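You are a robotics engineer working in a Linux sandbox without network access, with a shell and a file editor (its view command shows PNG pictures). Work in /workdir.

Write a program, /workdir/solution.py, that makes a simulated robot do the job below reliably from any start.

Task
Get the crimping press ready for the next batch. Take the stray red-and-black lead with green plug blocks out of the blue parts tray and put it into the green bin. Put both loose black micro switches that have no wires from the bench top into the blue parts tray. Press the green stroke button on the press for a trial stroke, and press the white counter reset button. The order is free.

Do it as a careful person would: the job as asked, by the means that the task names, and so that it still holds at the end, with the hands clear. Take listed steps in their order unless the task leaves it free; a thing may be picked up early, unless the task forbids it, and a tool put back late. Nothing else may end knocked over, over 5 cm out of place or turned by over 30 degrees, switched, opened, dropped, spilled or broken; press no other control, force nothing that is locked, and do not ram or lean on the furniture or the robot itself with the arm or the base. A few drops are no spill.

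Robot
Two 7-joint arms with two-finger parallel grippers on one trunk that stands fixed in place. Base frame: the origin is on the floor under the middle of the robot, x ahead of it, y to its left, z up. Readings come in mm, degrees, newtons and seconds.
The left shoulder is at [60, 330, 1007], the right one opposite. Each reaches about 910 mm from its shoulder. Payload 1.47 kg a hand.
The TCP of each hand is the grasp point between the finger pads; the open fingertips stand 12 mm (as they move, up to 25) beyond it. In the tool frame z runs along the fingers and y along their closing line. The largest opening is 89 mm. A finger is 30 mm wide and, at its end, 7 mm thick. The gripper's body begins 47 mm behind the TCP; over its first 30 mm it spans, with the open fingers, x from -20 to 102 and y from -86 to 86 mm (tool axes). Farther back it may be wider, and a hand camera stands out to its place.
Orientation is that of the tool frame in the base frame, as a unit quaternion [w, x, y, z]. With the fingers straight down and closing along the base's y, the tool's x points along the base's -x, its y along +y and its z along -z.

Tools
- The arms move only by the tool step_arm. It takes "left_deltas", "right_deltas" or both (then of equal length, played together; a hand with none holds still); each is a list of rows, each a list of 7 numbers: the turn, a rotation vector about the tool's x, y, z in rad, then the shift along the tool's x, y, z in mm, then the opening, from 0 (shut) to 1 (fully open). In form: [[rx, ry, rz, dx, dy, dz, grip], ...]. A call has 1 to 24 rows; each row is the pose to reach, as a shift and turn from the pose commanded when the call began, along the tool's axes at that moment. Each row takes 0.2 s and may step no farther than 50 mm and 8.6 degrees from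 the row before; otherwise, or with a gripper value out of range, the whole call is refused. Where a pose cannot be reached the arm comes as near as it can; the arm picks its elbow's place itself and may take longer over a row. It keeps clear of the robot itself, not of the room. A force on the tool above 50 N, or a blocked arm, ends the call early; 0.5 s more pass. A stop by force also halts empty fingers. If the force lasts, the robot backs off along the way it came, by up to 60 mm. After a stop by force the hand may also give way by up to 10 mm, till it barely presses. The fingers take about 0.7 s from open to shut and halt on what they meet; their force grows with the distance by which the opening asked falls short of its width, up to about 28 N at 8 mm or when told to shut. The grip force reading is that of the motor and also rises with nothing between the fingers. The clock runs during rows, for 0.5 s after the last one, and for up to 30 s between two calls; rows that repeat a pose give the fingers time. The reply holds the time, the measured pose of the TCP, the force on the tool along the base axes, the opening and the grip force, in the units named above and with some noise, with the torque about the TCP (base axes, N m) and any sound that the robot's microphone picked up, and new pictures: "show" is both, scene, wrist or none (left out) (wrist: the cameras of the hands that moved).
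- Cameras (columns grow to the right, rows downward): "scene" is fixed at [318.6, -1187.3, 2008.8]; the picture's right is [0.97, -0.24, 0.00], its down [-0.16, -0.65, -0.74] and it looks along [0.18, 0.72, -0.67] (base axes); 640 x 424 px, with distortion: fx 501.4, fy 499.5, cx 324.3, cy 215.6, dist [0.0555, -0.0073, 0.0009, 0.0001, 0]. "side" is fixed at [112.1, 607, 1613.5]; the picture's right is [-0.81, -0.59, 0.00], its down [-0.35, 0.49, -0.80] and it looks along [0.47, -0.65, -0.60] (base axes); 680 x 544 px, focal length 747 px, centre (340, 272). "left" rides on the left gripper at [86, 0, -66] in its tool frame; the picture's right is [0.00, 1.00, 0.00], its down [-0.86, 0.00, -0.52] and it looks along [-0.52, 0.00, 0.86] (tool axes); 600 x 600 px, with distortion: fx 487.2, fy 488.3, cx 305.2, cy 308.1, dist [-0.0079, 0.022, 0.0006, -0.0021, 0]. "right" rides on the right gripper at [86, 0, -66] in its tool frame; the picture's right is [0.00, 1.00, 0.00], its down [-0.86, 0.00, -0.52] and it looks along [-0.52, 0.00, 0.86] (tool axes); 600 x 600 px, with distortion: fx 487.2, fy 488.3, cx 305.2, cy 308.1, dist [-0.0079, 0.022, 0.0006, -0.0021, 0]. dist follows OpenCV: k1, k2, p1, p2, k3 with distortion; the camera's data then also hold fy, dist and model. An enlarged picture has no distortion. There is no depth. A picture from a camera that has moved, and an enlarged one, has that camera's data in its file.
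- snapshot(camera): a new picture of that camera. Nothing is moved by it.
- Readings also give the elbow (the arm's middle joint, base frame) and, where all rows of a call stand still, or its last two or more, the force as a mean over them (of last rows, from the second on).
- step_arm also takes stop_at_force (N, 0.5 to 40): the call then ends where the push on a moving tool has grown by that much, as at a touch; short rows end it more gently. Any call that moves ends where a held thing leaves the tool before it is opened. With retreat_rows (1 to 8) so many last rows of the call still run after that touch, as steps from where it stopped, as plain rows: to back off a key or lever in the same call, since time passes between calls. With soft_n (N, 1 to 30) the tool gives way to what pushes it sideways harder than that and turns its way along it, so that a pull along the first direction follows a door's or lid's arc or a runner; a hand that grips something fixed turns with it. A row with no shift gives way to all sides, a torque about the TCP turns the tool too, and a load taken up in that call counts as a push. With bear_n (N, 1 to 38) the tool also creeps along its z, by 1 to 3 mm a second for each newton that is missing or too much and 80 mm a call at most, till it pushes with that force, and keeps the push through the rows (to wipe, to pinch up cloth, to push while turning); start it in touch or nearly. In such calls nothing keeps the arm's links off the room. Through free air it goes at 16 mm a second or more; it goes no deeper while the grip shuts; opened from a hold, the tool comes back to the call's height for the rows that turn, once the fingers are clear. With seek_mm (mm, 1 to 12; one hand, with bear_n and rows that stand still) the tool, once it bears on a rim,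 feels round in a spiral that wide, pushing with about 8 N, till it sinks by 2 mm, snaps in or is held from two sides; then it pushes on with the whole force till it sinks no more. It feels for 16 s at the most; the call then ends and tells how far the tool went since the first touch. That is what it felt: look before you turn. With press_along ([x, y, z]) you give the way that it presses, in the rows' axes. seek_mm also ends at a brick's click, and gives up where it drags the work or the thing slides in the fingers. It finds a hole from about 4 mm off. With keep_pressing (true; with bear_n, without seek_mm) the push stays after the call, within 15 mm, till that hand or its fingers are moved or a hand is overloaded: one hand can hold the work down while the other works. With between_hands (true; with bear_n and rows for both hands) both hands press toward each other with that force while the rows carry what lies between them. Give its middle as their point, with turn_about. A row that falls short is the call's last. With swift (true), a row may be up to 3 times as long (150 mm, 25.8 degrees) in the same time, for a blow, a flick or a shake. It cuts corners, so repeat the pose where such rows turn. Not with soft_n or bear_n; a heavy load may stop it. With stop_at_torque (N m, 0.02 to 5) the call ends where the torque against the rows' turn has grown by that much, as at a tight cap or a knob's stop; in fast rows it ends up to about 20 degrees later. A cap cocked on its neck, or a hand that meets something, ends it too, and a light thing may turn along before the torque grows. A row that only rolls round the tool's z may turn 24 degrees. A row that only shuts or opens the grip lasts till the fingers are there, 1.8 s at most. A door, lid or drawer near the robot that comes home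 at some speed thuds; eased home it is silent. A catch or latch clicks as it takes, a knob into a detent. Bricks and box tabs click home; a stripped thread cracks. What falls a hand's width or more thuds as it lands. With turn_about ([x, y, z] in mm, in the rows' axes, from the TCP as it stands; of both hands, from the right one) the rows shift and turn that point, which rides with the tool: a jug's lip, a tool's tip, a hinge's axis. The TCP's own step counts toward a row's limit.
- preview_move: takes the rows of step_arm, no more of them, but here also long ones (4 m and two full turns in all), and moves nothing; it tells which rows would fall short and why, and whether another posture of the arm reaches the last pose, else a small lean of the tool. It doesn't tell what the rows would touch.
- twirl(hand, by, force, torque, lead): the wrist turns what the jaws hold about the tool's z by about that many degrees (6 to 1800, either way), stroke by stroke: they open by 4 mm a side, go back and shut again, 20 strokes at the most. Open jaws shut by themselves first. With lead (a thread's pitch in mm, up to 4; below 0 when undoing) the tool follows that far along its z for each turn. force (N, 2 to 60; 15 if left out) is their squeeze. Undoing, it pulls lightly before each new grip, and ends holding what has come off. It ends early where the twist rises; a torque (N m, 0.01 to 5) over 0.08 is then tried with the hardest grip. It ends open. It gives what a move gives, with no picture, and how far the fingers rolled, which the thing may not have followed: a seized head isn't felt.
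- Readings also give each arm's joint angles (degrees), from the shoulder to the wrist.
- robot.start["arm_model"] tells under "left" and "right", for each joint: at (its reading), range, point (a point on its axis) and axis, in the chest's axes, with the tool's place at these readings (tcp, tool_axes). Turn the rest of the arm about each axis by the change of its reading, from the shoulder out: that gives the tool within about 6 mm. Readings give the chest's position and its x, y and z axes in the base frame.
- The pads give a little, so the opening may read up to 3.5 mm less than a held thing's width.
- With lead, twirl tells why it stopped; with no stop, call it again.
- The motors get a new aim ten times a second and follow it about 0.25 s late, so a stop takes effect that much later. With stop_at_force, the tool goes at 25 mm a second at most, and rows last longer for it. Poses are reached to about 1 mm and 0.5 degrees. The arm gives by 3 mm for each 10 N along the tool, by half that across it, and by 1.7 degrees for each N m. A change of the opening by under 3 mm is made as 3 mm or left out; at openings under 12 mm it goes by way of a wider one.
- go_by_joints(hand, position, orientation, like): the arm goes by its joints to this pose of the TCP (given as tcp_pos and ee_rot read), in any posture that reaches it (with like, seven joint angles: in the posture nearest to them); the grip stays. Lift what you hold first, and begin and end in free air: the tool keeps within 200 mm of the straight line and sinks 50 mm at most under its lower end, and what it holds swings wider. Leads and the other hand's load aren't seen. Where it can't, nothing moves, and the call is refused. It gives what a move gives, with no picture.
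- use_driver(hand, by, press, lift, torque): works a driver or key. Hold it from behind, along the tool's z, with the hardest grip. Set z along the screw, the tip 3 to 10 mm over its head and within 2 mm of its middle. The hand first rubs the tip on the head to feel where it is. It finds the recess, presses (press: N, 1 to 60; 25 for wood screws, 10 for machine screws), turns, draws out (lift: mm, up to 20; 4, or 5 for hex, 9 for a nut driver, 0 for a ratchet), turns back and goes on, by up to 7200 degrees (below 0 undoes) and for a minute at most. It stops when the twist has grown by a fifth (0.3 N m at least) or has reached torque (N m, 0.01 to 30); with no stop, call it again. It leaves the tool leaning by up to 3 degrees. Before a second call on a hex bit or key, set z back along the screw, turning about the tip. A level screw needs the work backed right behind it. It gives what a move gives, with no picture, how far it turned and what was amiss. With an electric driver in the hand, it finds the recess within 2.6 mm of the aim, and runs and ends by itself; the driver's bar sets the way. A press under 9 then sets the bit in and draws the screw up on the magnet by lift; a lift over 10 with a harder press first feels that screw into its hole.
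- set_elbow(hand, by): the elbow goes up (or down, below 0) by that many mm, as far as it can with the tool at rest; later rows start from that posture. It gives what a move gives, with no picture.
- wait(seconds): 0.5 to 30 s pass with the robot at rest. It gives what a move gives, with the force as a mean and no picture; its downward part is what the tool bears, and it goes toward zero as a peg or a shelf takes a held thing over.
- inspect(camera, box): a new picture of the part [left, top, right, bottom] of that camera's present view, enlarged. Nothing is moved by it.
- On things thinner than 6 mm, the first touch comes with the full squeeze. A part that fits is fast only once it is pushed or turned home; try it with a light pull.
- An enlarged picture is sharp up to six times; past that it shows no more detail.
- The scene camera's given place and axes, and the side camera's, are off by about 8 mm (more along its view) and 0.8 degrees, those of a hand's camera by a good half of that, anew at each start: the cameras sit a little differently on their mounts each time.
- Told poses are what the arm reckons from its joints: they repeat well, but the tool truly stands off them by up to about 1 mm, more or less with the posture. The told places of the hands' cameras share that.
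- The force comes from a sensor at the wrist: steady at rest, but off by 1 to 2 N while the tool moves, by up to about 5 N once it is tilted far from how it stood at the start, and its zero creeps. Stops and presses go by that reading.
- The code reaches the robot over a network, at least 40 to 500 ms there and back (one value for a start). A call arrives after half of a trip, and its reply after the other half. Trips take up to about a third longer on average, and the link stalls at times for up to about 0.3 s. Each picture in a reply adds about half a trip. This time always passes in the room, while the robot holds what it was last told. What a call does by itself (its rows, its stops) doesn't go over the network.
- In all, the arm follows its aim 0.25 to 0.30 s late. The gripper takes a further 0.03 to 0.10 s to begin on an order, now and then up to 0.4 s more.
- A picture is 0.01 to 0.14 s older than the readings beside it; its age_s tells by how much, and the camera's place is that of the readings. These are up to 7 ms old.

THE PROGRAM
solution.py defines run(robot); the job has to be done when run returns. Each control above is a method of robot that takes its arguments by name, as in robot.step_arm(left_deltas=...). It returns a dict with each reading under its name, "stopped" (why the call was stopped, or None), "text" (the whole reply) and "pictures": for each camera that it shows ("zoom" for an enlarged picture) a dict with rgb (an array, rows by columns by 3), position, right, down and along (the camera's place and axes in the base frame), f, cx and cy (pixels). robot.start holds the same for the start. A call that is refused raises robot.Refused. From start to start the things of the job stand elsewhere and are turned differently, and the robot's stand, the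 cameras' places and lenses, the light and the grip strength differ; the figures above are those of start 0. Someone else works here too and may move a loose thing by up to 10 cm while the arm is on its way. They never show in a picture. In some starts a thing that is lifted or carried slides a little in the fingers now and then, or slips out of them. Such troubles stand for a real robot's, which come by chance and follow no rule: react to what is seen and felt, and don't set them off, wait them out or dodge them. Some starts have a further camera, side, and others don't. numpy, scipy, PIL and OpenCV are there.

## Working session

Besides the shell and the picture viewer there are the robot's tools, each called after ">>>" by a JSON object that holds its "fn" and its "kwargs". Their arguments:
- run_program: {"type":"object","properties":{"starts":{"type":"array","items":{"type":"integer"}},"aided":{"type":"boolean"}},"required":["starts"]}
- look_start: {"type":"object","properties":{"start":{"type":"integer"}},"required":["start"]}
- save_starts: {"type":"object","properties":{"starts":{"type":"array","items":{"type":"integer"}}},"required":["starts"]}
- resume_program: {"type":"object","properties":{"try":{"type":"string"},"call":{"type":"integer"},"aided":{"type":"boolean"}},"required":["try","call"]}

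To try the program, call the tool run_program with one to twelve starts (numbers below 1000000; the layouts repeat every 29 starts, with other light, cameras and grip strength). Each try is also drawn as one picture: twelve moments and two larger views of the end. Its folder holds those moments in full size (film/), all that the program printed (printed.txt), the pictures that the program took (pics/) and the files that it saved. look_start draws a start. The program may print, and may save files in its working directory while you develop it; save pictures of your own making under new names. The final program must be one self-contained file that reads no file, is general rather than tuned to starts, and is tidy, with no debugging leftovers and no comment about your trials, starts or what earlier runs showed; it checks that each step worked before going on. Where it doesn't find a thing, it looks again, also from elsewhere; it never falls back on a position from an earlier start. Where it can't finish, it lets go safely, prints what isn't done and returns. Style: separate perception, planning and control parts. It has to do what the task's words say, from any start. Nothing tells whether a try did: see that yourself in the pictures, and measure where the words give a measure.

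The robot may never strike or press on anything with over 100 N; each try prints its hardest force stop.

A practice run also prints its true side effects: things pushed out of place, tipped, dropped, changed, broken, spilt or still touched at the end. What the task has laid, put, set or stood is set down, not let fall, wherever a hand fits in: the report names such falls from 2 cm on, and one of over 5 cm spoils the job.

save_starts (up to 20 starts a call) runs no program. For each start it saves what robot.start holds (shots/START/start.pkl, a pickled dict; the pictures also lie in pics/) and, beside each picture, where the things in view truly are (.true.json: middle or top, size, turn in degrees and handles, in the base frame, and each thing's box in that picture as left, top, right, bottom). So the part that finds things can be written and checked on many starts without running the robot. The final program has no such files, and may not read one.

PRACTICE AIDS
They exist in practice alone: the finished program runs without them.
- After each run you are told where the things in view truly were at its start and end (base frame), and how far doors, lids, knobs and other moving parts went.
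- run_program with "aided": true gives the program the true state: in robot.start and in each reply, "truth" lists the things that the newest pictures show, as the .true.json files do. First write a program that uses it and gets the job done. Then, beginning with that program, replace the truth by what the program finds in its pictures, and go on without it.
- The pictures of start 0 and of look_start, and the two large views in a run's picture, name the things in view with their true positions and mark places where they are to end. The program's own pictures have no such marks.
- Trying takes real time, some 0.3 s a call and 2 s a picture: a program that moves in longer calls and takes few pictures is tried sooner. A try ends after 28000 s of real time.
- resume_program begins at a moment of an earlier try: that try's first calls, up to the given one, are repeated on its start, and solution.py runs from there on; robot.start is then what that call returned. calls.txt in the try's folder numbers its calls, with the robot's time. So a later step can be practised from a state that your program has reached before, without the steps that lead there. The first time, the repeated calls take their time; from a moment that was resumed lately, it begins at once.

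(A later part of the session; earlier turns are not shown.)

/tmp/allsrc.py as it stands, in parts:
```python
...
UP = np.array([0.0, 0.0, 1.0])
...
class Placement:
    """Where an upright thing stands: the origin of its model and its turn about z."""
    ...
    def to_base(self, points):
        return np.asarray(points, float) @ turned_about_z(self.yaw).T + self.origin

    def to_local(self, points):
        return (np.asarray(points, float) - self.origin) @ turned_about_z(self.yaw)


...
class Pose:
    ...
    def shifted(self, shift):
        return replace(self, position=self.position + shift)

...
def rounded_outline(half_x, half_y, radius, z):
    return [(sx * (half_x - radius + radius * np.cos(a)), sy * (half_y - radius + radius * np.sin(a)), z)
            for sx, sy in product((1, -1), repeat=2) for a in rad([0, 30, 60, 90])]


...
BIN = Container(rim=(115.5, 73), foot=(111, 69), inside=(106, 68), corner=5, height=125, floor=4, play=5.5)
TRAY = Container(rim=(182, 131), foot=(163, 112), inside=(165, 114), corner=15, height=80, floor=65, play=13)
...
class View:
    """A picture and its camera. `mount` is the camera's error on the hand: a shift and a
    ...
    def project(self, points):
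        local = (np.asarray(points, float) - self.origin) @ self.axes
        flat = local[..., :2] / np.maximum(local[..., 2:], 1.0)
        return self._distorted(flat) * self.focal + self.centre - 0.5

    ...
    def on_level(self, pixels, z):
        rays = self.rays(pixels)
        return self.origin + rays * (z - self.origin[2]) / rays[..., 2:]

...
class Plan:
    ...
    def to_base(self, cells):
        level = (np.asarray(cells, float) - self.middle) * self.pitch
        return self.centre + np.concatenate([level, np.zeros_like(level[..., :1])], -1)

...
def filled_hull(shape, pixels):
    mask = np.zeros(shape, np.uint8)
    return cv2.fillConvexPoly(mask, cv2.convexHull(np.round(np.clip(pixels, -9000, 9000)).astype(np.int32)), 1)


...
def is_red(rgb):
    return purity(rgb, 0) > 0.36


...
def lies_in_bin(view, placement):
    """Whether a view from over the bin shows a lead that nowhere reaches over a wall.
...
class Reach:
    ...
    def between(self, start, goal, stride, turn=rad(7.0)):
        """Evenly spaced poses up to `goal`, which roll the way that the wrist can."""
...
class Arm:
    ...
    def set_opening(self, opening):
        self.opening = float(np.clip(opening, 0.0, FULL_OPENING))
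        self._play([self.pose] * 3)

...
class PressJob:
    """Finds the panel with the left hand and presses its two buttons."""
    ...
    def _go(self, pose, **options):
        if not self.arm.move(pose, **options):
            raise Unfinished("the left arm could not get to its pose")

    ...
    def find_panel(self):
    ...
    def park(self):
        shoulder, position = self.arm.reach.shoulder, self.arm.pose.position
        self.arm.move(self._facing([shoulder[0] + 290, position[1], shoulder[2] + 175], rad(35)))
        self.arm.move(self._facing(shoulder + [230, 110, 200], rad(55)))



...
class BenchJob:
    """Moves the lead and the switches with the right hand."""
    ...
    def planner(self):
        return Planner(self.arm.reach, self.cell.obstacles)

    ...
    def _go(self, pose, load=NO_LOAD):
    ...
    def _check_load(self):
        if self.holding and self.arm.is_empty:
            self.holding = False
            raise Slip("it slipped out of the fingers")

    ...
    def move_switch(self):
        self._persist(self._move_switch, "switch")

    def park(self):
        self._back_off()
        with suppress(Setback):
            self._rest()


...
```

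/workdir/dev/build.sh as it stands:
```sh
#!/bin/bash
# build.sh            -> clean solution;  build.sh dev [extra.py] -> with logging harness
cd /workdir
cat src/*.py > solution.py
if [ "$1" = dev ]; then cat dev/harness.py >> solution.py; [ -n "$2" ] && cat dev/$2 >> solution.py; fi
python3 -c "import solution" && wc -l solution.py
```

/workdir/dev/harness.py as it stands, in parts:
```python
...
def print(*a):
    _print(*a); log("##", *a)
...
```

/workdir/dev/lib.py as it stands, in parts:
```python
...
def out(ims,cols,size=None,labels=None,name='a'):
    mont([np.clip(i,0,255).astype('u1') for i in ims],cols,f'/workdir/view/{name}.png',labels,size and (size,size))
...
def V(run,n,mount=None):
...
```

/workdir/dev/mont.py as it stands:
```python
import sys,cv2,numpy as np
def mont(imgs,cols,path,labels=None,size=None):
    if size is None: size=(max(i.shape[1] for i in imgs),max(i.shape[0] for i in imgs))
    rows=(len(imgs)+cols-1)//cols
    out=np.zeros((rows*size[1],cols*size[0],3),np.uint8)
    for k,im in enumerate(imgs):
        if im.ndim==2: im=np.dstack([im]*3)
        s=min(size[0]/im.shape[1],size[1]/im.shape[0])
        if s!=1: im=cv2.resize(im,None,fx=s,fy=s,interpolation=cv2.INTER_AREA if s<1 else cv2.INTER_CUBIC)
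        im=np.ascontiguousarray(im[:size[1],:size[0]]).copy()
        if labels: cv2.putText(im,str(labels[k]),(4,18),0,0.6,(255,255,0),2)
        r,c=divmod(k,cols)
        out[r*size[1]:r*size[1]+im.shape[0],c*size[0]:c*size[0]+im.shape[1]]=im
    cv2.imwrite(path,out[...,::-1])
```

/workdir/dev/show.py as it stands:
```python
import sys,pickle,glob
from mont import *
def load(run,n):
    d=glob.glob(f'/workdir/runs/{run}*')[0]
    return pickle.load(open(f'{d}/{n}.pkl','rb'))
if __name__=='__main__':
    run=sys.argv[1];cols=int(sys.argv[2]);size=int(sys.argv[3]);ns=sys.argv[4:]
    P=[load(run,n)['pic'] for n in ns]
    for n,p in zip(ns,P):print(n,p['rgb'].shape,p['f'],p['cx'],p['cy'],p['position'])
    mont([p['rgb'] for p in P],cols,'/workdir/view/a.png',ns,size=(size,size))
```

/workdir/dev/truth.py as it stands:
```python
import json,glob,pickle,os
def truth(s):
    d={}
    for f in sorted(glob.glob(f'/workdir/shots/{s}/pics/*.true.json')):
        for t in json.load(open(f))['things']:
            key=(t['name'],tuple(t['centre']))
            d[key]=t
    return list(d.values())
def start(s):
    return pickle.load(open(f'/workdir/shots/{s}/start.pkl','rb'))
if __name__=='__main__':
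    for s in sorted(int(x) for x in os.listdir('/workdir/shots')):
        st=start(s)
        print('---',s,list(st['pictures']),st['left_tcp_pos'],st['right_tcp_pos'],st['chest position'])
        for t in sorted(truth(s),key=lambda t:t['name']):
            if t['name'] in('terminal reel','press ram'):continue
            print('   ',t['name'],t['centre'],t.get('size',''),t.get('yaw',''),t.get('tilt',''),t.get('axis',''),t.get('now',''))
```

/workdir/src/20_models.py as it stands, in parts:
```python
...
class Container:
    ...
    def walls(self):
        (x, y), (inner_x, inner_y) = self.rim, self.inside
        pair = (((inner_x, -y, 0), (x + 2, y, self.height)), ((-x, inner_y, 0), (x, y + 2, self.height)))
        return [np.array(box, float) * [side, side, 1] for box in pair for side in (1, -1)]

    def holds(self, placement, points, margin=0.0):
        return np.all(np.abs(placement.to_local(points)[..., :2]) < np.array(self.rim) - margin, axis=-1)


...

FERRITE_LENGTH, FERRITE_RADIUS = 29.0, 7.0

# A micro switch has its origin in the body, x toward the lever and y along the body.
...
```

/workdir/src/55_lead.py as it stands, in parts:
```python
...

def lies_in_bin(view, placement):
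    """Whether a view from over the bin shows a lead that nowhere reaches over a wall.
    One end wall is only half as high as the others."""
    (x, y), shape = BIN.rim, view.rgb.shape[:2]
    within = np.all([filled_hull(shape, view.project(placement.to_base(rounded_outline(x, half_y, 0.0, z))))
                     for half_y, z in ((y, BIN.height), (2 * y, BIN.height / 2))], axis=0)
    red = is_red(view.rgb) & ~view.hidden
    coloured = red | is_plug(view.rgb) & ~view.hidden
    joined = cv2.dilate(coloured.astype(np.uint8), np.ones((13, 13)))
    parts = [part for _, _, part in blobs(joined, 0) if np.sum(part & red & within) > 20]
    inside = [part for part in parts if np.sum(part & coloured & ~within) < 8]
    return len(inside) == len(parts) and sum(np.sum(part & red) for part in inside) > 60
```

```bash
cd /workdir && cat src/90_benchjob.py; cat dev/lib.py dev/t_inbin.py dev/x4.py
```

```text
class Setback(Exception):
    """An attempt failed in a way that a fresh look may mend."""


class Slip(Setback):
    """The load left the fingers."""


class Snag(Setback):
    """The load held on to the bench."""


class BenchJob:
    """Moves the lead and the switches with the right hand."""

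    ATTEMPTS = 7
    # Points on the bench in the press's frame, with the camera's side and tilt in degrees.
    SURVEY = ((-110, -320, 130, 22), (-70, -480, 90, 25), (-20, -330, -5, 25), (20, -300, -100, 22),
              (-80, -700, -100, 24), (-60, -670, -10, 22), (-80, -700, 120, 24))

    def __init__(self, robot, press):
        self.arm = Arm(robot, "right", rest_roll=0.0)
        self.cell = Cell(press, press.origin[2] - PRESS_HEIGHT)
        self.calibrated = False
        self.views = []              # of the last survey; emptied when things may have changed
        self.spots = None            # places from that survey that may hold a loose switch
        self.other_leads = None      # the ferrites of the leads that belong on the bench
        self.set_down = []           # where switches were put into the tray
        self.dropped_over_tray = 0   # switches that slipped out there
        self.missed = []             # where the look from over a thing did not show it
        self.tied = []               # where switches did not come free
        self.empty_searches = 0
        self.failed_grasps = []
        self.holding = False

    @property
    def planner(self):
        return Planner(self.arm.reach, self.cell.obstacles)

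    # ---- moving and looking

    def _go(self, pose, load=NO_LOAD):
        route = pose and self.planner.route(self.arm.pose, pose, self.arm.opening, load)
        if not route:
            raise Setback("there is no free way")
        for step in route:
            arrived = self.arm.move(step)
            self._check_load()
            if not arrived:
                raise Setback("the arm fell short")

    def _check_load(self):
        if self.holding and self.arm.is_empty:
            self.holding = False
            raise Slip("it slipped out of the fingers")

    def _look_at(self, target, yaw, tilt, distance, load=NO_LOAD):
        self._go(self.planner.viewpoint(target, yaw, tilt, distance), load)
        return self.arm.look()

    def _rest(self):
        self._go(Pose(self.arm.reach.shoulder + [300.0, 0.0, 150.0], 0.0))

    def _survey(self, turn=0.0):
        """Look over the bench from all sides, and find the tray and the bin."""
        self.arm.set_opening(FULL_OPENING)
        with suppress(Setback):
            self._rest()
            self.arm.untwist()
        views = []
        for x, y, yaw, tilt in self.SURVEY:
            with suppress(Setback):
                views.append(self._look_at(self.cell.bench.to_base([x, y, 0.0]), rad(yaw) + turn, rad(tilt), 490))
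        if not self.calibrated:
            self.arm.mount, details = calibrate([view.picture for view in views], -UP)
            level = bench_level(details, self.cell.level)
            self.calibrated, self.cell.level = level is not None, level or self.cell.level
            views = [view.remounted(self.arm.mount) for view in views]
        for model in (TRAY, BIN):
            placement = find_container(views, model, self.cell.level)
            if placement is None:
                raise Setback("the tray or the bin was not found")
            self.cell.places[model] = placement
        self.views, self.spots = views, None

    def _find_again(self, model, load=NO_LOAD):
        """Look at a container from two sides, to place it anew."""
        middle = self.cell.places[model].to_base([0.0, 0.0, model.height / 2])
        bearing = self.arm.reach.bearing(middle)
        views = [self._look_at(middle, bearing + rad(side), rad(20), 470, load) for side in (100, -100)]
        placement = find_container(views, model, self.cell.level)
        if placement is None:
            raise Setback("the tray or the bin was not found")
        self.cell.places[model] = placement

    # ---- picking up and setting down

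    def _hover(self, grasp):
        if grasp is None:
            raise Setback("there is no room for a grasp")
        self.arm.set_opening(grasp.opening)
        self._go(grasp.pose.backed(HOVER))
        return self.arm.look()

    def _latest(self, sighting, again, place):
        """The sighting from over a thing. Without one the thing has been moved, unless it was
        missed there before and then found again: in that case the earlier sighting stands."""
        if again is None and all(np.linalg.norm(place - other) > 10 for other in self.missed):
            self.missed.append(place)
            raise Setback("it has moved")
        return again or sighting

    def _take(self, grasp, rise):
        """Feel down to the support, come up by `rise`, shut the fingers and lift."""
        arm = self.arm
        if not arm.move(grasp.pose.backed(18.0), stride=15.0, tolerance=0.8):
            raise Setback("the way down was blocked")
        arm.touch(grasp.pose.backed(-14.0), rise)
        if abs(grasp.pose.axes[2, 1]) > 0.14:        # one finger is lower: closer together, they get deeper
            arm.set_opening(grasp.width + 2.0)
            arm.touch(arm.pose.backed(-6.0), 0.0, stride=0.6)
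        arm.grip(grasp.width)
        if arm.is_empty or arm.width > grasp.width + 4:
            raise Setback("the grasp missed")
        self.holding = True
        snagged = arm.feel(arm.pose.backed(14.0), force=5.0)
        self._check_load()
        if snagged or not arm.move(grasp.pose.backed(HOVER), stride=15.0):
            self._check_load()
            raise Snag("it does not come free")

    def _release(self, above):
        self.arm.set_opening(self.arm.width + 6.0)
        self.holding = False
        self.arm.feel(self.arm.pose.backed(10.0), force=6.0)
        self.arm.move(above, stride=20.0)

    def _put(self, model, plan, height, load):
        """Carry the load over a container, make sure that it still stands there, and set the load down."""
        arm = self.arm
        for _ in range(4):
            pose = plan()
            if pose is None:
                raise Setback("there is no room to set it down")
            above = pose.shifted(height * UP)
            self._go(above, load)
            if is_still_there(arm.look(), model, self.cell.places[model]):
                arm.move(above, tolerance=0.8)
                if not arm.feel(pose.shifted(16 * UP), force=6.0, stride=5.0):
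                    arm.touch(pose.shifted(-12 * UP), 0.0)
                self._check_load()
                if arm.pose.position[2] < pose.position[2] + 14:
                    self._release(above)
                    return pose.position
                arm.move(above, stride=20.0)
            self._find_again(model, load)
        raise Setback("the way into the container was blocked")

    def _back_off(self):
        """Set down whatever is held, right where the hand is, and lift the hand clear."""
        arm = self.arm
        if self.holding and not arm.is_empty:
            arm.touch(replace(arm.pose, position=at_height(arm.pose.position, self.cell.level)), 0.0, stride=3.0)
        if arm.opening == 0.0:
            arm.set_opening(arm.width + 6.0)
        self.holding = False
        if arm.pose.position[2] < self.cell.level + BIN.height + 70:
            arm.move(arm.pose.backed(25.0), stride=15.0)
            top = at_height(arm.pose.position, self.cell.level + BIN.height + 90)
            arm.move(self.planner.within_reach(replace(arm.pose, position=top)), stride=20.0)

    def _persist(self, step, name):
        """Try a step until it works, with a new survey after each setback."""
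        for attempt in range(self.ATTEMPTS):
            try:
                if not self.views:
                    self._survey(rad((0, 25, -25)[attempt % 3]))
                return step(attempt)
            except Setback as setback:
                print(f"{name}: {setback}")
                self._back_off()
                self.views = []
        raise Unfinished(f"gave up after {self.ATTEMPTS} attempts")

    # ---- the lead

    def _lead_is_in_bin(self):
        placement = self.cell.places[BIN]
        self.arm.set_opening(FULL_OPENING)
        side = self.arm.reach.bearing(placement.origin)
        return lies_in_bin(self._look_at(placement.origin, side, 0.0, 440), placement)

    def _look_for_lead(self, place, reach, attempt):
        """A close look at a place, from a side that changes with the attempt."""
        side = self.arm.reach.bearing(place) + rad((120, -120, 60)[attempt % 3])
        leads = leads_near(self._look_at(place, side, rad(15), 380), place, reach)
        for lead in leads:
            if all(np.linalg.norm(lead.ferrite.origin - other) > 25 for other in self.other_leads):
                return lead
        raise Setback("the lead was not found")

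    def _find_lead(self, attempt):
        """From the survey, else by a look into the tray. Once dropped, it may hang on a rim."""
        if self.other_leads is None:
            self.other_leads = bench_leads(self.views, self.cell)
        place = stray_ferrite(self.views, self.cell, self.other_leads, (None, 45, 90, 135) if attempt else (None,))
        if place is not None:
            return self._look_for_lead(place, 25, attempt)
        return self._look_for_lead(self.cell.places[TRAY].to_base([0, 0, TRAY.floor + FERRITE_RADIUS]), TRAY.inside[0], attempt)

    def _move_lead(self, attempt):
        if attempt and self._lead_is_in_bin():
            return
        lead = self._find_lead(attempt)
        view = self._hover(plan_lead_grasp(self.planner, lead))
        grasp = plan_lead_grasp(self.planner, self._latest(lead, lead_again(view, lead), lead.ferrite.origin))
        if grasp is None or self.arm.miss(grasp.pose.backed(HOVER)) > 25:
            self._hover(grasp)
        self._take(grasp, rise=0.3)
        load, opening = as_load(lead, grasp.pose), self.arm.width + 6
        self._put(BIN, lambda: plan_into_bin(self.planner, self.cell, opening, load), OVER_BIN, load)
        if not self._lead_is_in_bin():
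            raise Setback("it does not lie wholly in the bin")

    def move_lead(self):
        self._persist(self._move_lead, "lead")

    # ---- the switches

    def _shows_well(self, view, spot):
        sight = view.origin - spot
        return (np.linalg.norm(sight) < 460 and unit(sight)[2] > 0.78 and self.planner.has_sight(self.arm.pose, spot)
                and view.sees(Plan(spot, 40, 20).points).all())

    def _look_closely(self, spot, side):
        """A view of a spot from a side of the arm's line to it, or None if the hand can't get there."""
        with suppress(Setback):
            return self._look_at(spot, self.arm.reach.bearing(spot) + side, rad(22), 360)
        return None

    def _loose_switch_at(self, view, spot, reach):
        """The plainest switch without wires around a spot and its enlarged picture, or None."""
        close = self.cell.bench_view(self.arm.zoom(view, spot, 62))
        for switch in switches_near(close, spot, reach):
            if switch.is_loose and all(np.linalg.norm(switch.centre - place) > 12 for place in self.tied):
                return switch, close
        return None

    def _find_loose_switch(self, attempt):
        """Enlarge one spot after another until a switch shows no wires from two sides."""
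        if self.spots is None:
            self.spots = busy_spots(self.views, self.cell)
        self.arm.set_opening(FULL_OPENING)
        view = None
        while self.spots:
            spot = self.spots.pop(0)
            if view is None or not self._shows_well(view, spot):
                view = self._look_closely(spot, rad((90, -90, 0)[attempt % 3]))
            first = view and self._loose_switch_at(view, spot, 20)
            if first:
                spot = at_height(first[0].centre, self.cell.level)
                view = self._look_closely(spot, -np.copysign(rad(80), self.arm.reach.roll(self.arm.pose)))
                second = view and self._loose_switch_at(view, spot, 5)
                if second:
                    return max(first, second, key=lambda found: found[0].likeness)
        return None

    def _carry_switch(self, switch, close):
        clutter = Clutter(close, switch, self.cell.level)
        grasp = plan_switch_grasp(self.planner, switch, clutter, self.cell.level, self.failed_grasps)
        view = self.cell.bench_view(self._hover(grasp))
        seen = self._latest(switch, switch_again(view, switch, self.cell.level), switch.centre)
        self.failed_grasps.append(grasp)
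        self._take(replace(grasp, pose=grasp.pose.shifted(seen.centre - switch.centre)), rise=0.8)
        self.failed_grasps = []
        load, opening = (switch.points - grasp.pose.position) @ grasp.pose.axes, self.arm.width + 6
        self.set_down.append(self._put(
            TRAY, lambda: plan_into_tray(self.planner, self.cell, self.arm.pose, opening, self.set_down), OVER_TRAY, load))

    def _move_switch(self, attempt):
        found = self._find_loose_switch(attempt)
        if found is None:
            self.empty_searches, self.tied = self.empty_searches + 1, []
            if self.dropped_over_tray and self.empty_searches >= 2:
                self.dropped_over_tray -= 1
                print("A switch slipped out over the tray and is nowhere on the bench, so it lies in the tray.")
                return
            raise Setback("no loose switch was found")
        self.empty_searches = 0
        try:
            self._carry_switch(*found)
        except Slip:
            self.dropped_over_tray += bool(TRAY.holds(self.cell.places[TRAY], self.arm.pose.position, margin=-20))
            raise
        except Snag:
            self.tied.append(found[0].centre)
            raise

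    def move_switch(self):
        self._persist(self._move_switch, "switch")

    def park(self):
        self._back_off()
        with suppress(Setback):
            self._rest()


import glob,sys,pickle,time
src=''.join(open(f).read() for f in sorted(glob.glob('/workdir/src/*.py')))
open('/tmp/allsrc.py','w').write(src)
sys.path.insert(0,'/tmp')
from allsrc import *
from mont import mont
from show import load
np.set_printoptions(precision=2,suppress=True,linewidth=160)
def out(ims,cols,size=None,labels=None,name='a'):
    mont([np.clip(i,0,255).astype('u1') for i in ims],cols,f'/workdir/view/{name}.png',labels,size and (size,size))
import os
def V(run,n,mount=None):
    f=glob.glob(f'/workdir/runs/{run}*/d{n:03d}_*.pkl')[0]
    d=pickle.load(open(f,'rb'))
    if 'picture' not in d: return d
    v=View(d['picture'],d['mount'] if mount is None else mount)
    v.hidden=np.unpackbits(d['hidden'])[:v.hidden.size].reshape(v.hidden.shape)>0
    v.point=d.get('point')
    return v
from lib import *
import re
for d in sorted(glob.glob('/workdir/runs/00[89]*')):
    c=pickle.load(open(sorted(glob.glob(d+'/d*_cal.pkl'))[-1],'rb')); p=Placement(*c['places']['bin']); o=[]
    for f in sorted(glob.glob(d+'/d*_look_right.pkl')):
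        n=int(os.path.basename(f)[1:4]); v=V(d.split('/')[-1]+'/'[:0],n,c['mount']) if 0 else None
        q=pickle.load(open(f,'rb')); v=View(q['picture'],c['mount']); v.hidden=np.unpackbits(q['hidden'])[:v.hidden.size].reshape(v.hidden.shape)>0
        off=np.abs(p.to_local(v.origin))
        if off[0]<130 and off[1]<110 and off[2]>330: o.append(f'{n}:{int(lies_in_bin(v,p))}')
    print(d.split('/')[-1],*o)
# practice only: let go of the lead on the way, to test the recovery; skips buttons and switches
def run(robot):
    key = int(abs(robot.start["right_tcp_pos"][0] * 10 + robot.start["left_tcp_pos"][1] * 10))
    press = PressJob(robot); press.find_panel(); press.park()
    bench = BenchJob(robot, press.panel.press)
    put0, state = bench._put, {"n": 0}
    def put(model, plan, height, load):
        if state["n"] == 0:
            state["n"] = 1
            arm, goal = bench.arm, plan().shifted(height * UP)
            route = [arm.pose] + bench.planner.route(arm.pose, goal, arm.opening, load)
            path = [p for a, b in zip(route, route[1:]) for p in arm.reach.between(a, b, 4)]
            which, margin = CASES[key % len(CASES)]
            m = TRAY if which == "tray" else BIN
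            inside = [bool(m.holds(bench.cell.places[m], p.position, margin)) for p in path]
            k = inside.index(m is BIN)
            print("drop", which, margin, path[k].position)
            bench._go(path[k], load)
            arm.set_opening(40); arm.set_opening(0); bench._check_load()
        return put0(model, plan, height, load)
    bench._put = put
    try: bench.move_lead()
    except Unfinished as e: print("Not done", e)
    bench.park()
CASES = [("tray", 0), ("tray", -35), ("bin", -12), ("bin", -25), ("bin", -5), ("bin", -45)]
```

```bash
cd /workdir && dev/build.sh && ls runs/ | tail -30; cd dev && cat > /tmp/t.py <<'E'
import sys; sys.path.insert(0,'/workdir/dev')
from lib import *
ims=[]
for n in (24,34):
    v=V('010_start19',n); ims.append(v.rgb)
out(ims,2)
E
python3 /tmp/t.py; grep -n "##\|lies_in" /workdir/runs/010_start19/log.txt
```

```text
1709 solution.py
007_start27
007_start4
007_start7
007_start8
008_start11
008_start20
008_start27
008_start61
008_start67
008_start68
008_start70
008_start71
008_start73
008_start75
008_start76
008_start8
009_start17
009_start19
009_start23
009_start25
009_start28
009_start3
009_start6
009_start9
010_start10
010_start13
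010_start15
010_start18
010_start19
010_start3
55:## drop bin -5 [ 572.2 -438.   962.1]
61:## lead: it slipped out of the fingers
88:> lies_in_bin 0.0s False
92:## lead: the lead was not found
117:> lies_in_bin 0.0s True
```

View /workdir/view/a.png

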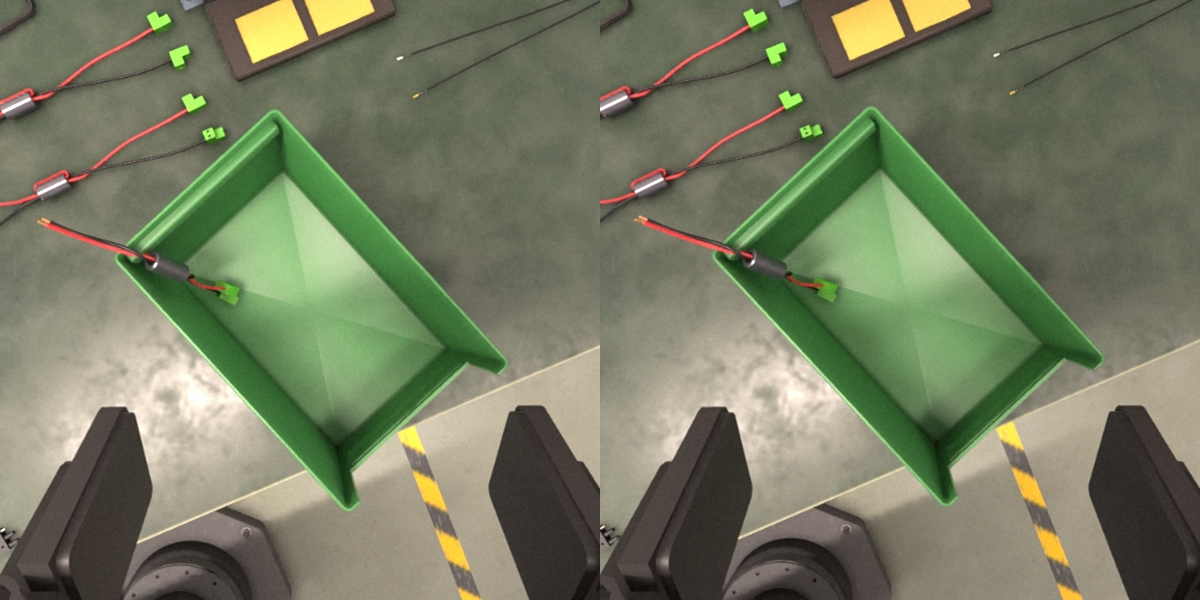

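```bash
cd /workdir/dev && cat > t_inbin2.py <<'E'
from lib import *
for d in sorted(glob.glob('/workdir/runs/00[6789]*')+glob.glob('/workdir/runs/010*')):
    fs=sorted(glob.glob(d+'/d*_cal.pkl'))
    if not fs: continue
    c=pickle.load(open(fs[-1],'rb')); p=Placement(*c['places']['bin']); o=[]
    for f in sorted(glob.glob(d+'/d*_look_right.pkl')):
        n=int(os.path.basename(f)[1:4])
        q=pickle.load(open(f,'rb')); v=View(q['picture'],c['mount']); v.hidden=np.unpackbits(q['hidden'])[:v.hidden.size].reshape(v.hidden.shape)>0
        off=np.abs(p.to_local(v.origin))
        if off[0]<130 and off[1]<110 and off[2]>330:
            within=filled_hull(v.rgb.shape[:2], v.project(p.to_base(rounded_outline(*BIN.rim,0.0,BIN.height))))>0
            red=is_red(v.rgb)&~v.hidden&within
            pts=np.argwhere(red)[:,::-1]
            L=0
            if len(pts)>5:
                P=v.on_level(pts,p.origin[2]+10)[:,:2]; L=2*cv2.minEnclosingCircle(P.astype('f4'))[1]
            o.append(f'{n}:{int(lies_in_bin(v,p))}/{red.sum()*(off[2]/v.focal[0])**2:.0f}/L{L:.0f}({off[0]:.0f},{off[1]:.0f})')
    print(d.split('/')[-1],*o)
E
python3 t_inbin2.py
```

```text
006_start0 20:1/357/L142(40,92)
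006_start5 15:0/0/L0(117,26) 22:1/181/L139(56,80)
007_start1 20:1/292/L147(85,45)
007_start11 13:0/0/L0(128,11) 20:1/354/L147(99,16) 32:1/267/L148(114,76) 34:1/290/L144(49,93) 46:1/288/L147(104,91) 60:1/291/L147(129,11) 71:1/259/L147(116,74) 85:1/294/L146(105,90) 99:1/292/L147(126,7)
007_start14 20:1/273/L146(62,71)
007_start16 22:1/340/L149(98,32)
007_start2 15:0/0/L0(70,33) 20:1/348/L148(109,23)
007_start20 13:0/0/L0(8,72) 20:1/308/L140(5,94) 32:1/255/L120(50,30) 45:1/276/L130(32,40) 59:1/278/L126(6,24) 70:1/256/L108(51,27) 83:1/246/L118(33,41) 96:1/243/L100(7,25)
007_start21 13:0/0/L0(11,65) 20:1/206/L144(61,74) 28:1/160/L61(0,49)
007_start22 20:1/348/L147(64,78)
007_start27 20:1/273/L145(99,14) 39:1/133/L107(106,93) 60:1/132/L69(0,103) 84:1/129/L108(107,93)
007_start4 12:0/0/L0(111,46) 20:1/335/L146(102,23)
007_start7 15:0/0/L0(110,107) 20:1/342/L147(53,92)
007_start8 13:0/0/L0(44,87) 20:1/288/L140(42,80) 88:1/291/L119(96,20) 107:1/247/L109(44,88) 142:1/274/L110(95,21) 183:1/240/L111(43,87)
008_start11 13:0/0/L0(129,10) 20:1/355/L147(94,16)
008_start20 13:0/0/L0(7,70) 20:1/290/L139(6,93)
008_start27 20:1/291/L145(98,13) 31:1/95/L32(91,65)
008_start61 13:0/0/L0(85,49) 20:1/261/L144(98,25) 23:1/178/L62(65,86)
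008_start67 15:0/0/L0(56,109) 20:1/286/L146(26,95) 32:1/499/L148(41,23)
008_start68 20:1/365/L147(74,89)
008_start70 13:0/0/L0(85,89) 20:1/360/L146(91,15)
008_start71 13:0/0/L0(82,65) 20:1/317/L147(115,8) 23:1/379/L102(63,57)
008_start73 12:0/0/L0(27,79) 15:0/0/L0(92,47) 20:1/316/L148(46,86)
008_start75 13:0/0/L0(129,53) 20:1/365/L150(117,3)
008_start76 20:1/297/L145(98,21) 23:1/390/L109(52,108) 32:1/100/L31(77,89)
008_start8 13:0/0/L0(39,89) 20:1/298/L140(41,80)
009_start17 21:0/0/L0(92,70) 27:1/289/L146(42,90)
009_start19 24:0/393/L162(31,11) 42:1/400/L140(17,103) 51:0/394/L161(31,11)
009_start23 10:0/0/L0(14,106) 27:1/361/L146(69,66)
009_start25 27:1/345/L300(84,72)
009_start28 12:0/0/L0(121,25) 22:1/260/L106(120,42) 24:1/287/L139(15,46)
009_start3 10:0/0/L0(82,45) 20:0/0/L0(72,11) 22:0/0/L0(72,60) 24:0/0/L0(98,85) 30:0/32/L17(24,108) 32:0/0/L0(72,59) 40:0/0/L0(83,43) 50:0/0/L0(72,11) 52:0/0/L0(73,58) 54:0/0/L0(100,84) 60:0/0/L0(72,58) 62:0/0/L0(73,59) 70:0/0/L0(83,42)
009_start6 12:0/0/L0(122,104) 20:1/154/L50(97,81) 24:1/328/L248(42,37)
009_start9 22:1/247/L112(130,43) 23:1/262/L145(55,104) 25:1/326/L151(18,44) 31:1/290/L141(77,69) 40:1/241/L81(129,36) 43:1/365/L144(51,51) 49:1/244/L99(129,41) 50:1/261/L139(56,103) 52:1/333/L148(16,45) 58:1/277/L119(77,73) 61:1/322/L134(73,48) 67:1/231/L105(129,36) 70:1/358/L141(52,51)
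010_start10 24:0/0/L0(0,7) 25:0/0/L0(26,53) 32:0/0/L0(44,109) 34:0/0/L0(1,7) 38:1/217/L147(1,5)
010_start13 10:0/0/L0(85,69) 20:0/0/L0(68,14) 24:0/0/L0(3,3) 25:0/0/L0(112,70) 29:1/382/L148(2,2)
010_start15 12:0/0/L0(95,57) 19:0/0/L0(72,37) 24:0/0/L0(2,4) 28:1/283/L146(3,3)
010_start18 24:0/17/L7(1,4) 25:0/0/L0(116,42) 28:1/296/L135(1,3)
010_start19 24:1/201/L95(5,1) 34:1/212/L98(4,1)
010_start3 10:0/0/L0(80,44) 20:0/0/L0(69,13) 22:0/0/L0(72,58) 24:0/0/L0(1,1) 25:0/0/L0(111,82) 31:0/0/L0(70,58) 33:0/0/L0(70,60) 35:0/0/L0(1,0) 39:1/279/L146(1,1)
```

```bash
cd /workdir && python3 - <<'E'
s=open('src/55_lead.py').read()
i=s.index('def lies_in_bin')
s=s[:i]+'''def lies_in_bin(view, placement):
    """Whether a view from over the bin shows a lead's red wire at about its whole length on the
    floor, and none of it high on the walls."""
    pixels = np.argwhere(is_red(view.rgb) & ~view.hidden)[:, ::-1]
    red = view.on_level(pixels, placement.origin[2] + BIN.floor + FERRITE_RADIUS)
    low, high = (red[BIN.holds(placement, red, margin)] for margin in (-8.0, -15.0))
    if len(low) < 60 or len(high) > len(low) + 4:
        return False
    return 2 * cv2.minEnclosingCircle(low[:, :2].astype(np.float32))[1] > 0.72 * RED_WIRE_SPAN


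'''
open('src/55_lead.py','w').write(s)
s=open('src/20_models.py').read()
s=s.replace("FERRITE_LENGTH, FERRITE_RADIUS = 29.0, 7.0\n","FERRITE_LENGTH, FERRITE_RADIUS, RED_WIRE_SPAN = 29.0, 7.0, 147.0\n")
open('src/20_models.py','w').write(s)
E
cd dev && python3 t_inbin2.py | grep "^010\|^008"
```

```text
008_start11 13:0/0/L0(129,10) 20:1/355/L147(94,16)
008_start20 13:0/0/L0(7,70) 20:1/290/L139(6,93)
008_start27 20:1/291/L145(98,13) 31:0/95/L32(91,65)
008_start61 13:0/0/L0(85,49) 20:1/261/L144(98,25) 23:0/178/L62(65,86)
008_start67 15:0/0/L0(56,109) 20:1/286/L146(26,95) 32:1/499/L148(41,23)
008_start68 20:1/365/L147(74,89)
008_start70 13:0/0/L0(85,89) 20:1/360/L146(91,15)
008_start71 13:0/0/L0(82,65) 20:1/317/L147(115,8) 23:0/379/L102(63,57)
008_start73 12:0/0/L0(27,79) 15:0/0/L0(92,47) 20:1/316/L148(46,86)
008_start75 13:0/0/L0(129,53) 20:1/365/L150(117,3)
008_start76 20:1/297/L145(98,21) 23:1/390/L109(52,108) 32:0/100/L31(77,89)
008_start8 13:0/0/L0(39,89) 20:1/298/L140(41,80)
010_start10 24:0/0/L0(0,7) 25:0/0/L0(26,53) 32:0/0/L0(44,109) 34:0/0/L0(1,7) 38:1/217/L147(1,5)
010_start13 10:0/0/L0(85,69) 20:0/0/L0(68,14) 24:0/0/L0(3,3) 25:0/0/L0(112,70) 29:1/382/L148(2,2)
010_start15 12:0/0/L0(95,57) 19:0/0/L0(72,37) 24:0/0/L0(2,4) 28:1/283/L146(3,3)
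010_start18 24:0/17/L7(1,4) 25:0/0/L0(116,42) 28:1/296/L135(1,3)
010_start19 24:0/201/L95(5,1) 34:0/212/L98(4,1)
010_start3 10:0/0/L0(80,44) 20:0/0/L0(69,13) 22:0/0/L0(72,58) 24:0/0/L0(1,1) 25:0/0/L0(111,82) 31:0/0/L0(70,58) 33:0/0/L0(70,60) 35:0/0/L0(1,0) 39:1/279/L146(1,1)
```

```bash
cd /workdir; grep -n "slipped" runs/00[678]*/log.txt; for s in 21 27; do n=$(grep -n "slipped" runs/007_start$s/log.txt | head -1 | cut -d: -f1); echo == $s; sed -n "$((n-12)),$((n+1))p" runs/007_start$s/log.txt | cut -c1-190; done; cat dev/t_moved.py; ls runs/007_start21
```

```text
runs/007_start21/log.txt:147:## switch: it slipped out of the fingers
runs/007_start27/log.txt:348:## switch: it slipped out of the fingers
== 21
  look 23
> confirmed 0.0s [ 675.  -258.8  755.1] y100 up[0. 0. 1.] s0.63 w1.00
  r t195 n3 [ 674.7 -258.6  793.6] y-80 l0 m0.9 [ 41  52 -47  87  42  60  63] F [ 0.  -0.1 -0.1] w31.6 e [ 275 -193 1161]  
  r t196 n1 [ 674.6 -258.5  795. ] y-80 l0 m0.8 [ 41  52 -48  87  42  60  64] F [-0.3 -0.1  0. ] w31.6 e [ 275 -193 1161]  
  r t201 n24 [ 675.5 -259.7  774.7] y-80 l0 m7.4 [ 40  54 -46  87  42  59  63] F [-0.1  0.   0.3] w31.6 e [ 280 -192 1152]  STOP
  r t202 n3 [ 675.9 -259.9  776.1] y-80 l0 m0.7 [ 40  53 -46  87  42  59  63] F [-0.2 -0.1 -0.1] w31.6 e [ 280 -192 1152]  
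  r t204 n3 [ 675.9 -259.9  776.1] y-80 l0 m1.0 [ 40  53 -46  87  42  59  63] F [-0.4 -0.2  0.3] w20.4 e [ 280 -192 1153]  
  r t206 n7 [ 675.6 -260.   789.7] y-80 l0 m0.5 [ 41  52 -47  87  41  60  63] F [-0.1  0.  -0.2] w20.4 e [ 277 -194 1159]  
  r t208 n4 [ 674.7 -258.6  836.8] y-80 l0 m0.7 [ 42  48 -49  86  38  64  66] F [-0.2  0.3 -0.3] w20.4 e [ 265 -199 1178]  
> plan_into_tray 0.0s [ 719.2 -109.8  841.7] y-80 lean[0. 0.]
  r t209 n2 [ 674.3 -259.   920.3] y-80 l0 m0.7 [ 42  42 -52  80  33  73  69] F [-0.1 -0.3 -0.8] w20.4 e [ 252 -213 1203]  
  r t211 n4 [ 708.2 -146.3  921.4] y-80 l0 m38.1 [ 39  54 -47  56  37  82  81] F [-0.3  0.2  0.3] w0.0 e [ 285 -198 1151]  stopped in row 4 (right hand): the held thing left the tool; the co
## switch: it slipped out of the fingers
  r t212 n3 [ 708.3 -146.6  921.5] y-80 l0 m0.3 [ 39  54 -47  57  37  82  81] F [-0.1  0.2  0.1] w6.0 e [ 284 -198 1151]  
== 27
  look 79
> confirmed 0.0s [445.5 -83.1 750.5] y54 up[0. 0. 1.] s0.61 w1.00
  r t560 n3 [442.9 -87.  789.8] y54 l0 m0.5 [ 140  -52 -102  127  -63   60   21] F [ 0.8 -0.1 -0.3] w32.0 e [ 274 -446 1178]  
  r t564 n23 [442.8 -87.3 776.5] y54 l0 m13.6 [ 141  -53 -104  127  -65   58   21] F [ 0.5 -0.6  1.3] w32.0 e [ 279 -443 1174]  STOP
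  r t565 n3 [442.9 -87.2 777.8] y54 l0 m0.2 [ 141  -53 -104  127  -65   58   21] F [ 0.6 -0.2  0.2] w32.0 e [ 278 -444 1174]  
  r t567 n3 [442.9 -87.2 777.8] y54 l0 m0.1 [ 141  -53 -104  127  -65   58   21] F [ 0.7 -0.3  0. ] w20.4 e [ 278 -444 1174]  
  r t570 n8 [442.4 -87.7 791.5] y54 l0 m0.8 [ 139  -52 -102  127  -63   60   20] F [ 0.6 -0.2 -0.1] w20.4 e [ 273 -446 1180]  
  r t571 n3 [442.6 -87.4 832.3] y54 l0 m0.5 [136 -49 -96 126 -58  63  18] F [ 0.7 -0.2 -0.2] w20.4 e [ 258 -450 1194]  
> plan_into_tray 0.0s [698.4 -52.3 837.2] y54 lean[0. 0.]
  r t575 n5 [ 290.3 -182.1  915.9] y54 l0 m1.7 [ 94 -63 -52 154 -46  80  20] F [ 0.6 -0.3 -0.3] w20.4 e [ 121 -574 1167]  
  r t578 n6 [ 534.1 -125.   916.8] y54 l0 m1.4 [136 -50 -93 107 -51  77   4] F [ 0.6 -0.3 -0.1] w20.4 e [ 258 -448 1195]  
  r t580 n5 [648.9 -74.7 889.3] y54 l0 m55.9 [ 164  -60 -109   72  -56   83   -4] F [ 0.6 -0.1  0. ] w0.0 e [ 327 -353 1136] thud stopped in row 4 (right hand): the held thing left the tool;
## switch: it slipped out of the fingers
  r t581 n3 [649.  -74.7 889.1] y54 l0 m0.2 [ 164  -60 -109   72  -56   83   -4] F [ 0.8 -0.3 -0.1] w6.0 e [ 327 -353 1136]  
import glob,re,sys,numpy as np
from truth import truth
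for d in sorted(sum([glob.glob(f'/workdir/runs/{r}*') for r in sys.argv[1:]],[])):
    s=int(d.split('start')[-1]); T=truth(s%29)
    L=open(d+'/log.txt').read().split('\n')
    def pos(l): return np.array([float(x) for x in re.search(r'\[([^\[\]]*)\]',l).group(1).split()])
    def dist(p,name): 
        c=[np.linalg.norm((p-t['centre'])[:2]) for t in T if name in t['name']]
        return round(min(c)) if c else None
    sw=[dist(pos(l),'spare') for l in L if l.startswith('> seen_again') and '[' in l or l.startswith('> confirmed') and '[' in l]
    fe=[dist(pos(l),'ferrite of the front') for l in L if l.startswith('> plan_lead_grasp') and '[' in l]
    bn=[dist(pos(l),'parts ') for l in L if l.startswith('> find_container') and '[' in l]
    print(d.split('/')[-1],sw,fe,bn[:4])
calls.txt
d001_look_left.pkl
d002_look_left.pkl
d003_look_left.pkl
d004_look_left.pkl
d005_look_left.pkl
d006_look_left.pkl
d007_look_left.pkl
d008_look_left.pkl
d009_look_right.pkl
d010_look_right.pkl
d011_look_right.pkl
d012_look_right.pkl
d013_look_right.pkl
d014_look_right.pkl
d015_look_right.pkl
d016_cal.pkl
d017_look_right.pkl
d018_look_right.pkl
d019_look_right.pkl
d020_look_right.pkl
d021_look_right.pkl
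d022_zoom.pkl
d023_look_right.pkl
d024_look_right.pkl
d025_look_right.pkl
d026_look_right.pkl
d027_look_right.pkl
d028_look_right.pkl
d029_look_right.pkl
d030_look_right.pkl
d031_cal.pkl
d032_look_right.pkl
d033_zoom.pkl
d034_zoom.pkl
d035_look_right.pkl
d036_zoom.pkl
d037_zoom.pkl
d038_look_right.pkl
d039_zoom.pkl
d040_look_right.pkl
d041_zoom.pkl
d042_zoom.pkl
d043_look_right.pkl
d044_zoom.pkl
d045_look_right.pkl
d046_look_right.pkl
d047_look_right.pkl
d048_zoom.pkl
d049_zoom.pkl
d050_zoom.pkl
d051_zoom.pkl
d052_zoom.pkl
d053_zoom.pkl
d054_zoom.pkl
d055_zoom.pkl
d056_zoom.pkl
d057_zoom.pkl
d058_zoom.pkl
d059_look_right.pkl
d060_zoom.pkl
d061_zoom.pkl
d062_look_right.pkl
d063_look_right.pkl
film
film.png
log.txt
pics
printed.txt
solution.py
```

```bash
cd /workdir && for d in runs/008_*; do echo == $d; awk '/> plan_into_tray/{p=1} p&&/^  r /{print} /> is_still_there/{p=0}' $d/log.txt | cut -c1-48 | tr '\n' '|'; echo; done
```

```text
== runs/008_start11
  r t206 n2 [ 667.3 -283.6  882.2] y-92 l0 m1.0 |  r t208 n3 [ 717.  -158.3  882.6] y-92 l0 m0.9 |  r t208 n1 [ 716.5 -157.5  882.1] y-92 l0 m0.5 |  r t268 n2 [ 432.7 -286.8  882.2] y82 l0 m0.6 [|  r t270 n8 [703.1 -87.5 882.2] y82 l0 m1.9 [ 28|  r t271 n1 [702.2 -85.2 883.3] y82 l1 m1.4 [ 28|
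== runs/008_start20
  r t191 n2 [ 612.1 -318.7  885.2] y8 l0 m1.2 [ |  r t194 n5 [ 720.5 -161.3  886.2] y8 l0 m1.8 [ |  r t196 n1 [ 719.3 -160.3  885.3] y8 l0 m0.8 [ |  r t252 n2 [429.7 -65.4 884.7] y84 l0 m1.0 [ 37|  r t254 n6 [698.3 -51.2 886.3] y84 l0 m2.2 [ 25|  r t255 n1 [697.5 -52.7 884.1] y84 l0 m0.9 [ 25|
== runs/008_start27
  r t231 n2 [446.8 -79.7 892.6] y54 l0 m1.2 [ 30|  r t233 n6 [680.9 -19.8 895.2] y54 l0 m1.6 [ 26|  r t235 n1 [690.9 -16.  880. ] y54 l0 m1.5 [ 26|  r t295 n2 [ 452.7 -332.1  878.8] y98 l0 m0.8 [|  r t298 n8 [ 719.9 -160.1  877.6] y98 l0 m1.5 [|  r t299 n1 [ 718.2 -159.7  878.7] y98 l0 m0.8 [|
== runs/008_start61
  r t201 n2 [ 552.7 -335.3  890. ] y-32 l1 m1.2 |  r t203 n7 [ 719.4 -108.6  892.4] y-32 l0 m1.8 |  r t204 n1 [ 721.4 -109.1  892. ] y-32 l0 m1.5 |  r t266 n2 [ 602.9 -341.9  894.9] y88 l0 m0.8 [|  r t268 n7 [750.2 -66.6 895.4] y88 l8 m1.9 [ 24|  r t269 n1 [749.3 -67.3 894.3] y88 l8 m0.8 [ 24|
== runs/008_start67
  r t194 n2 [ 369.9 -163.4  887.8] y100 l0 m1.1 |  r t196 n7 [ 660.3 -122.6  886.6] y100 l0 m0.8 |  r t197 n1 [ 660.5 -123.7  887.6] y100 l0 m1.0 |  r t255 n2 [ 405.8 -291.1  887.4] y104 l0 m0.4 |  r t258 n8 [ 707.1 -153.   887.2] y104 l0 m1.8 |  r t260 n1 [ 705.9 -151.5  886.7] y104 l0 m0.6 |
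== runs/008_start68
  r t216 n2 [ 444.3 -204.6  878.5] y-46 l0 m0.8 |  r t218 n7 [ 720.4 -162.4  880.9] y-46 l0 m2.2 |  r t219 n1 [ 718.7 -161.7  879.1] y-46 l0 m0.7 |  r t281 n2 [ 596.  -310.4  879.1] y24 l0 m0.8 [|  r t284 n6 [705.6 -89.5 879.5] y24 l0 m1.0 [17 |  r t285 n1 [704.2 -89.8 879.8] y24 l0 m0.7 [17 |
== runs/008_start70
  r t228 n2 [ 619.6 -387.7  890.9] y-52 l0 m0.3 |  r t231 n6 [ 667.7 -159.7  892.1] y-52 l0 m1.8 |  r t232 n1 [ 666.1 -157.4  890.6] y-52 l0 m1.6 |  r t295 n2 [ 476.5 -201.4  891.3] y98 l0 m0.5 [|  r t297 n5 [653.3 -87.9 891.7] y98 l0 m1.4 [ 16|  r t298 n1 [652.5 -86.5 890.7] y99 l0 m0.7 [ 16|
== runs/008_start71
  r t214 n2 [ 546.3 -469.1  885.2] y-12 l0 m0.4 |  r t218 n8 [ 764.7 -210.1  887. ] y-12 l8 m1.9 |  r t219 n1 [ 764.7 -208.4  885.1] y-12 l8 m0.7 |  r t280 n2 [ 556.4 -394.4  885.9] y64 l0 m0.6 [|  r t282 n8 [ 751.9 -137.9  887.1] y64 l8 m1.7 [|  r t284 n1 [ 751.5 -137.5  885.2] y64 l8 m0.9 [|
== runs/008_start73
  r t210 n2 [ 520.  -237.2  880.2] y58 l0 m0.5 [|  r t213 n6 [ 765.6 -162.3  881.6] y58 l8 m1.6 [|  r t214 n1 [ 764.9 -162.4  879.1] y58 l8 m1.2 [|  r t263 n2 [ 532.3 -202.9  879.2] y-10 l0 m1.3 |  r t266 n6 [750.2 -90.  880.9] y-10 l8 m1.4 [ 2|  r t268 n1 [749.7 -91.3 879.2] y-10 l8 m1.0 [ 2|
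== runs/008_start75
  r t210 n2 [ 696.5 -299.5  884.9] y30 l0 m0.4 [|  r t212 n4 [ 764.1 -159.1  885.8] y30 l8 m1.0 [|  r t213 n1 [ 763.8 -158.5  884.3] y30 l8 m0.8 [|  r t268 n2 [ 622.4 -276.1  885.3] y74 l0 m0.6 [|  r t270 n6 [749.9 -87.8 885.2] y74 l8 m0.5 [ 26|  r t270 n1 [749.8 -87.6 886.1] y75 l8 m0.6 [ 26|
== runs/008_start76
  r t196 n2 [ 636.1 -261.8  883.5] y78 l0 m1.1 [|  r t198 n4 [ 719.  -109.5  882.3] y78 l0 m1.0 [|  r t199 n1 [ 719.5 -110.9  883.4] y78 l0 m0.9 [|  r t253 n2 [ 424.1 -254.6  887.2] y-16 l0 m1.2 |  r t255 n8 [702.5 -40.1 886.6] y-16 l8 m1.5 [26|  r t256 n1 [700.4 -40.2 885.4] y-16 l8 m1.0 [25|
== runs/008_start8
  r t191 n2 [ 426.5 -103.8  889.1] y-26 l0 m0.5 |  r t193 n6 [660.  -72.2 889.9] y-26 l0 m1.1 [ 3|  r t194 n1 [660.2 -73.5 887.8] y-26 l0 m1.6 [ 3|  r t264 n2 [419.4   0.7 889.7] y6 l0 m0.9 [ 31 |  r t265 n5 [639.   34.9 889.2] y6 l0 m0.3 [28 5|  r t266 n1 [638.7  34.9 889. ] y6 l0 m0.7 [29 5|
```

```bash
cd /workdir && cat > dev/x5.py <<'E'
# practice only: let go of the first switch on the way, to test the recovery; skips buttons and lead
def run(robot):
    key = int(abs(robot.start["right_tcp_pos"][0] * 10 + robot.start["left_tcp_pos"][1] * 10))
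    press = PressJob(robot); press.find_panel(); press.park()
    bench = BenchJob(robot, press.panel.press)
    put0, state = bench._put, {"n": 0}
    def put(model, plan, height, load):
        if state["n"] == 0:
            state["n"] = 1
            arm, goal = bench.arm, plan().shifted(height * UP)
            route = [arm.pose] + bench.planner.route(arm.pose, goal, arm.opening, load)
            path = [p for a, b in zip(route, route[1:]) for p in arm.reach.between(a, b, 2)]
            margin = CASES[key % len(CASES)]
            inside = [bool(TRAY.holds(bench.cell.places[TRAY], p.position, margin)) and p.position[2] > goal.position[2] - 8 for p in path]
            k = inside.index(True)
            print("drop", margin, path[k].position)
            bench._go(path[k], load)
            arm.set_opening(40); arm.set_opening(0); bench._check_load()
        return put0(model, plan, height, load)
    bench._put = put
    for _ in range(2):
        try: bench.move_switch()
        except Unfinished as e: print("Not done", e)
    bench.park()
CASES = [6, 30, -3, -12, -22, 0]
E
dev/build.sh dev x5.py
```

```text
1790 solution.py
```

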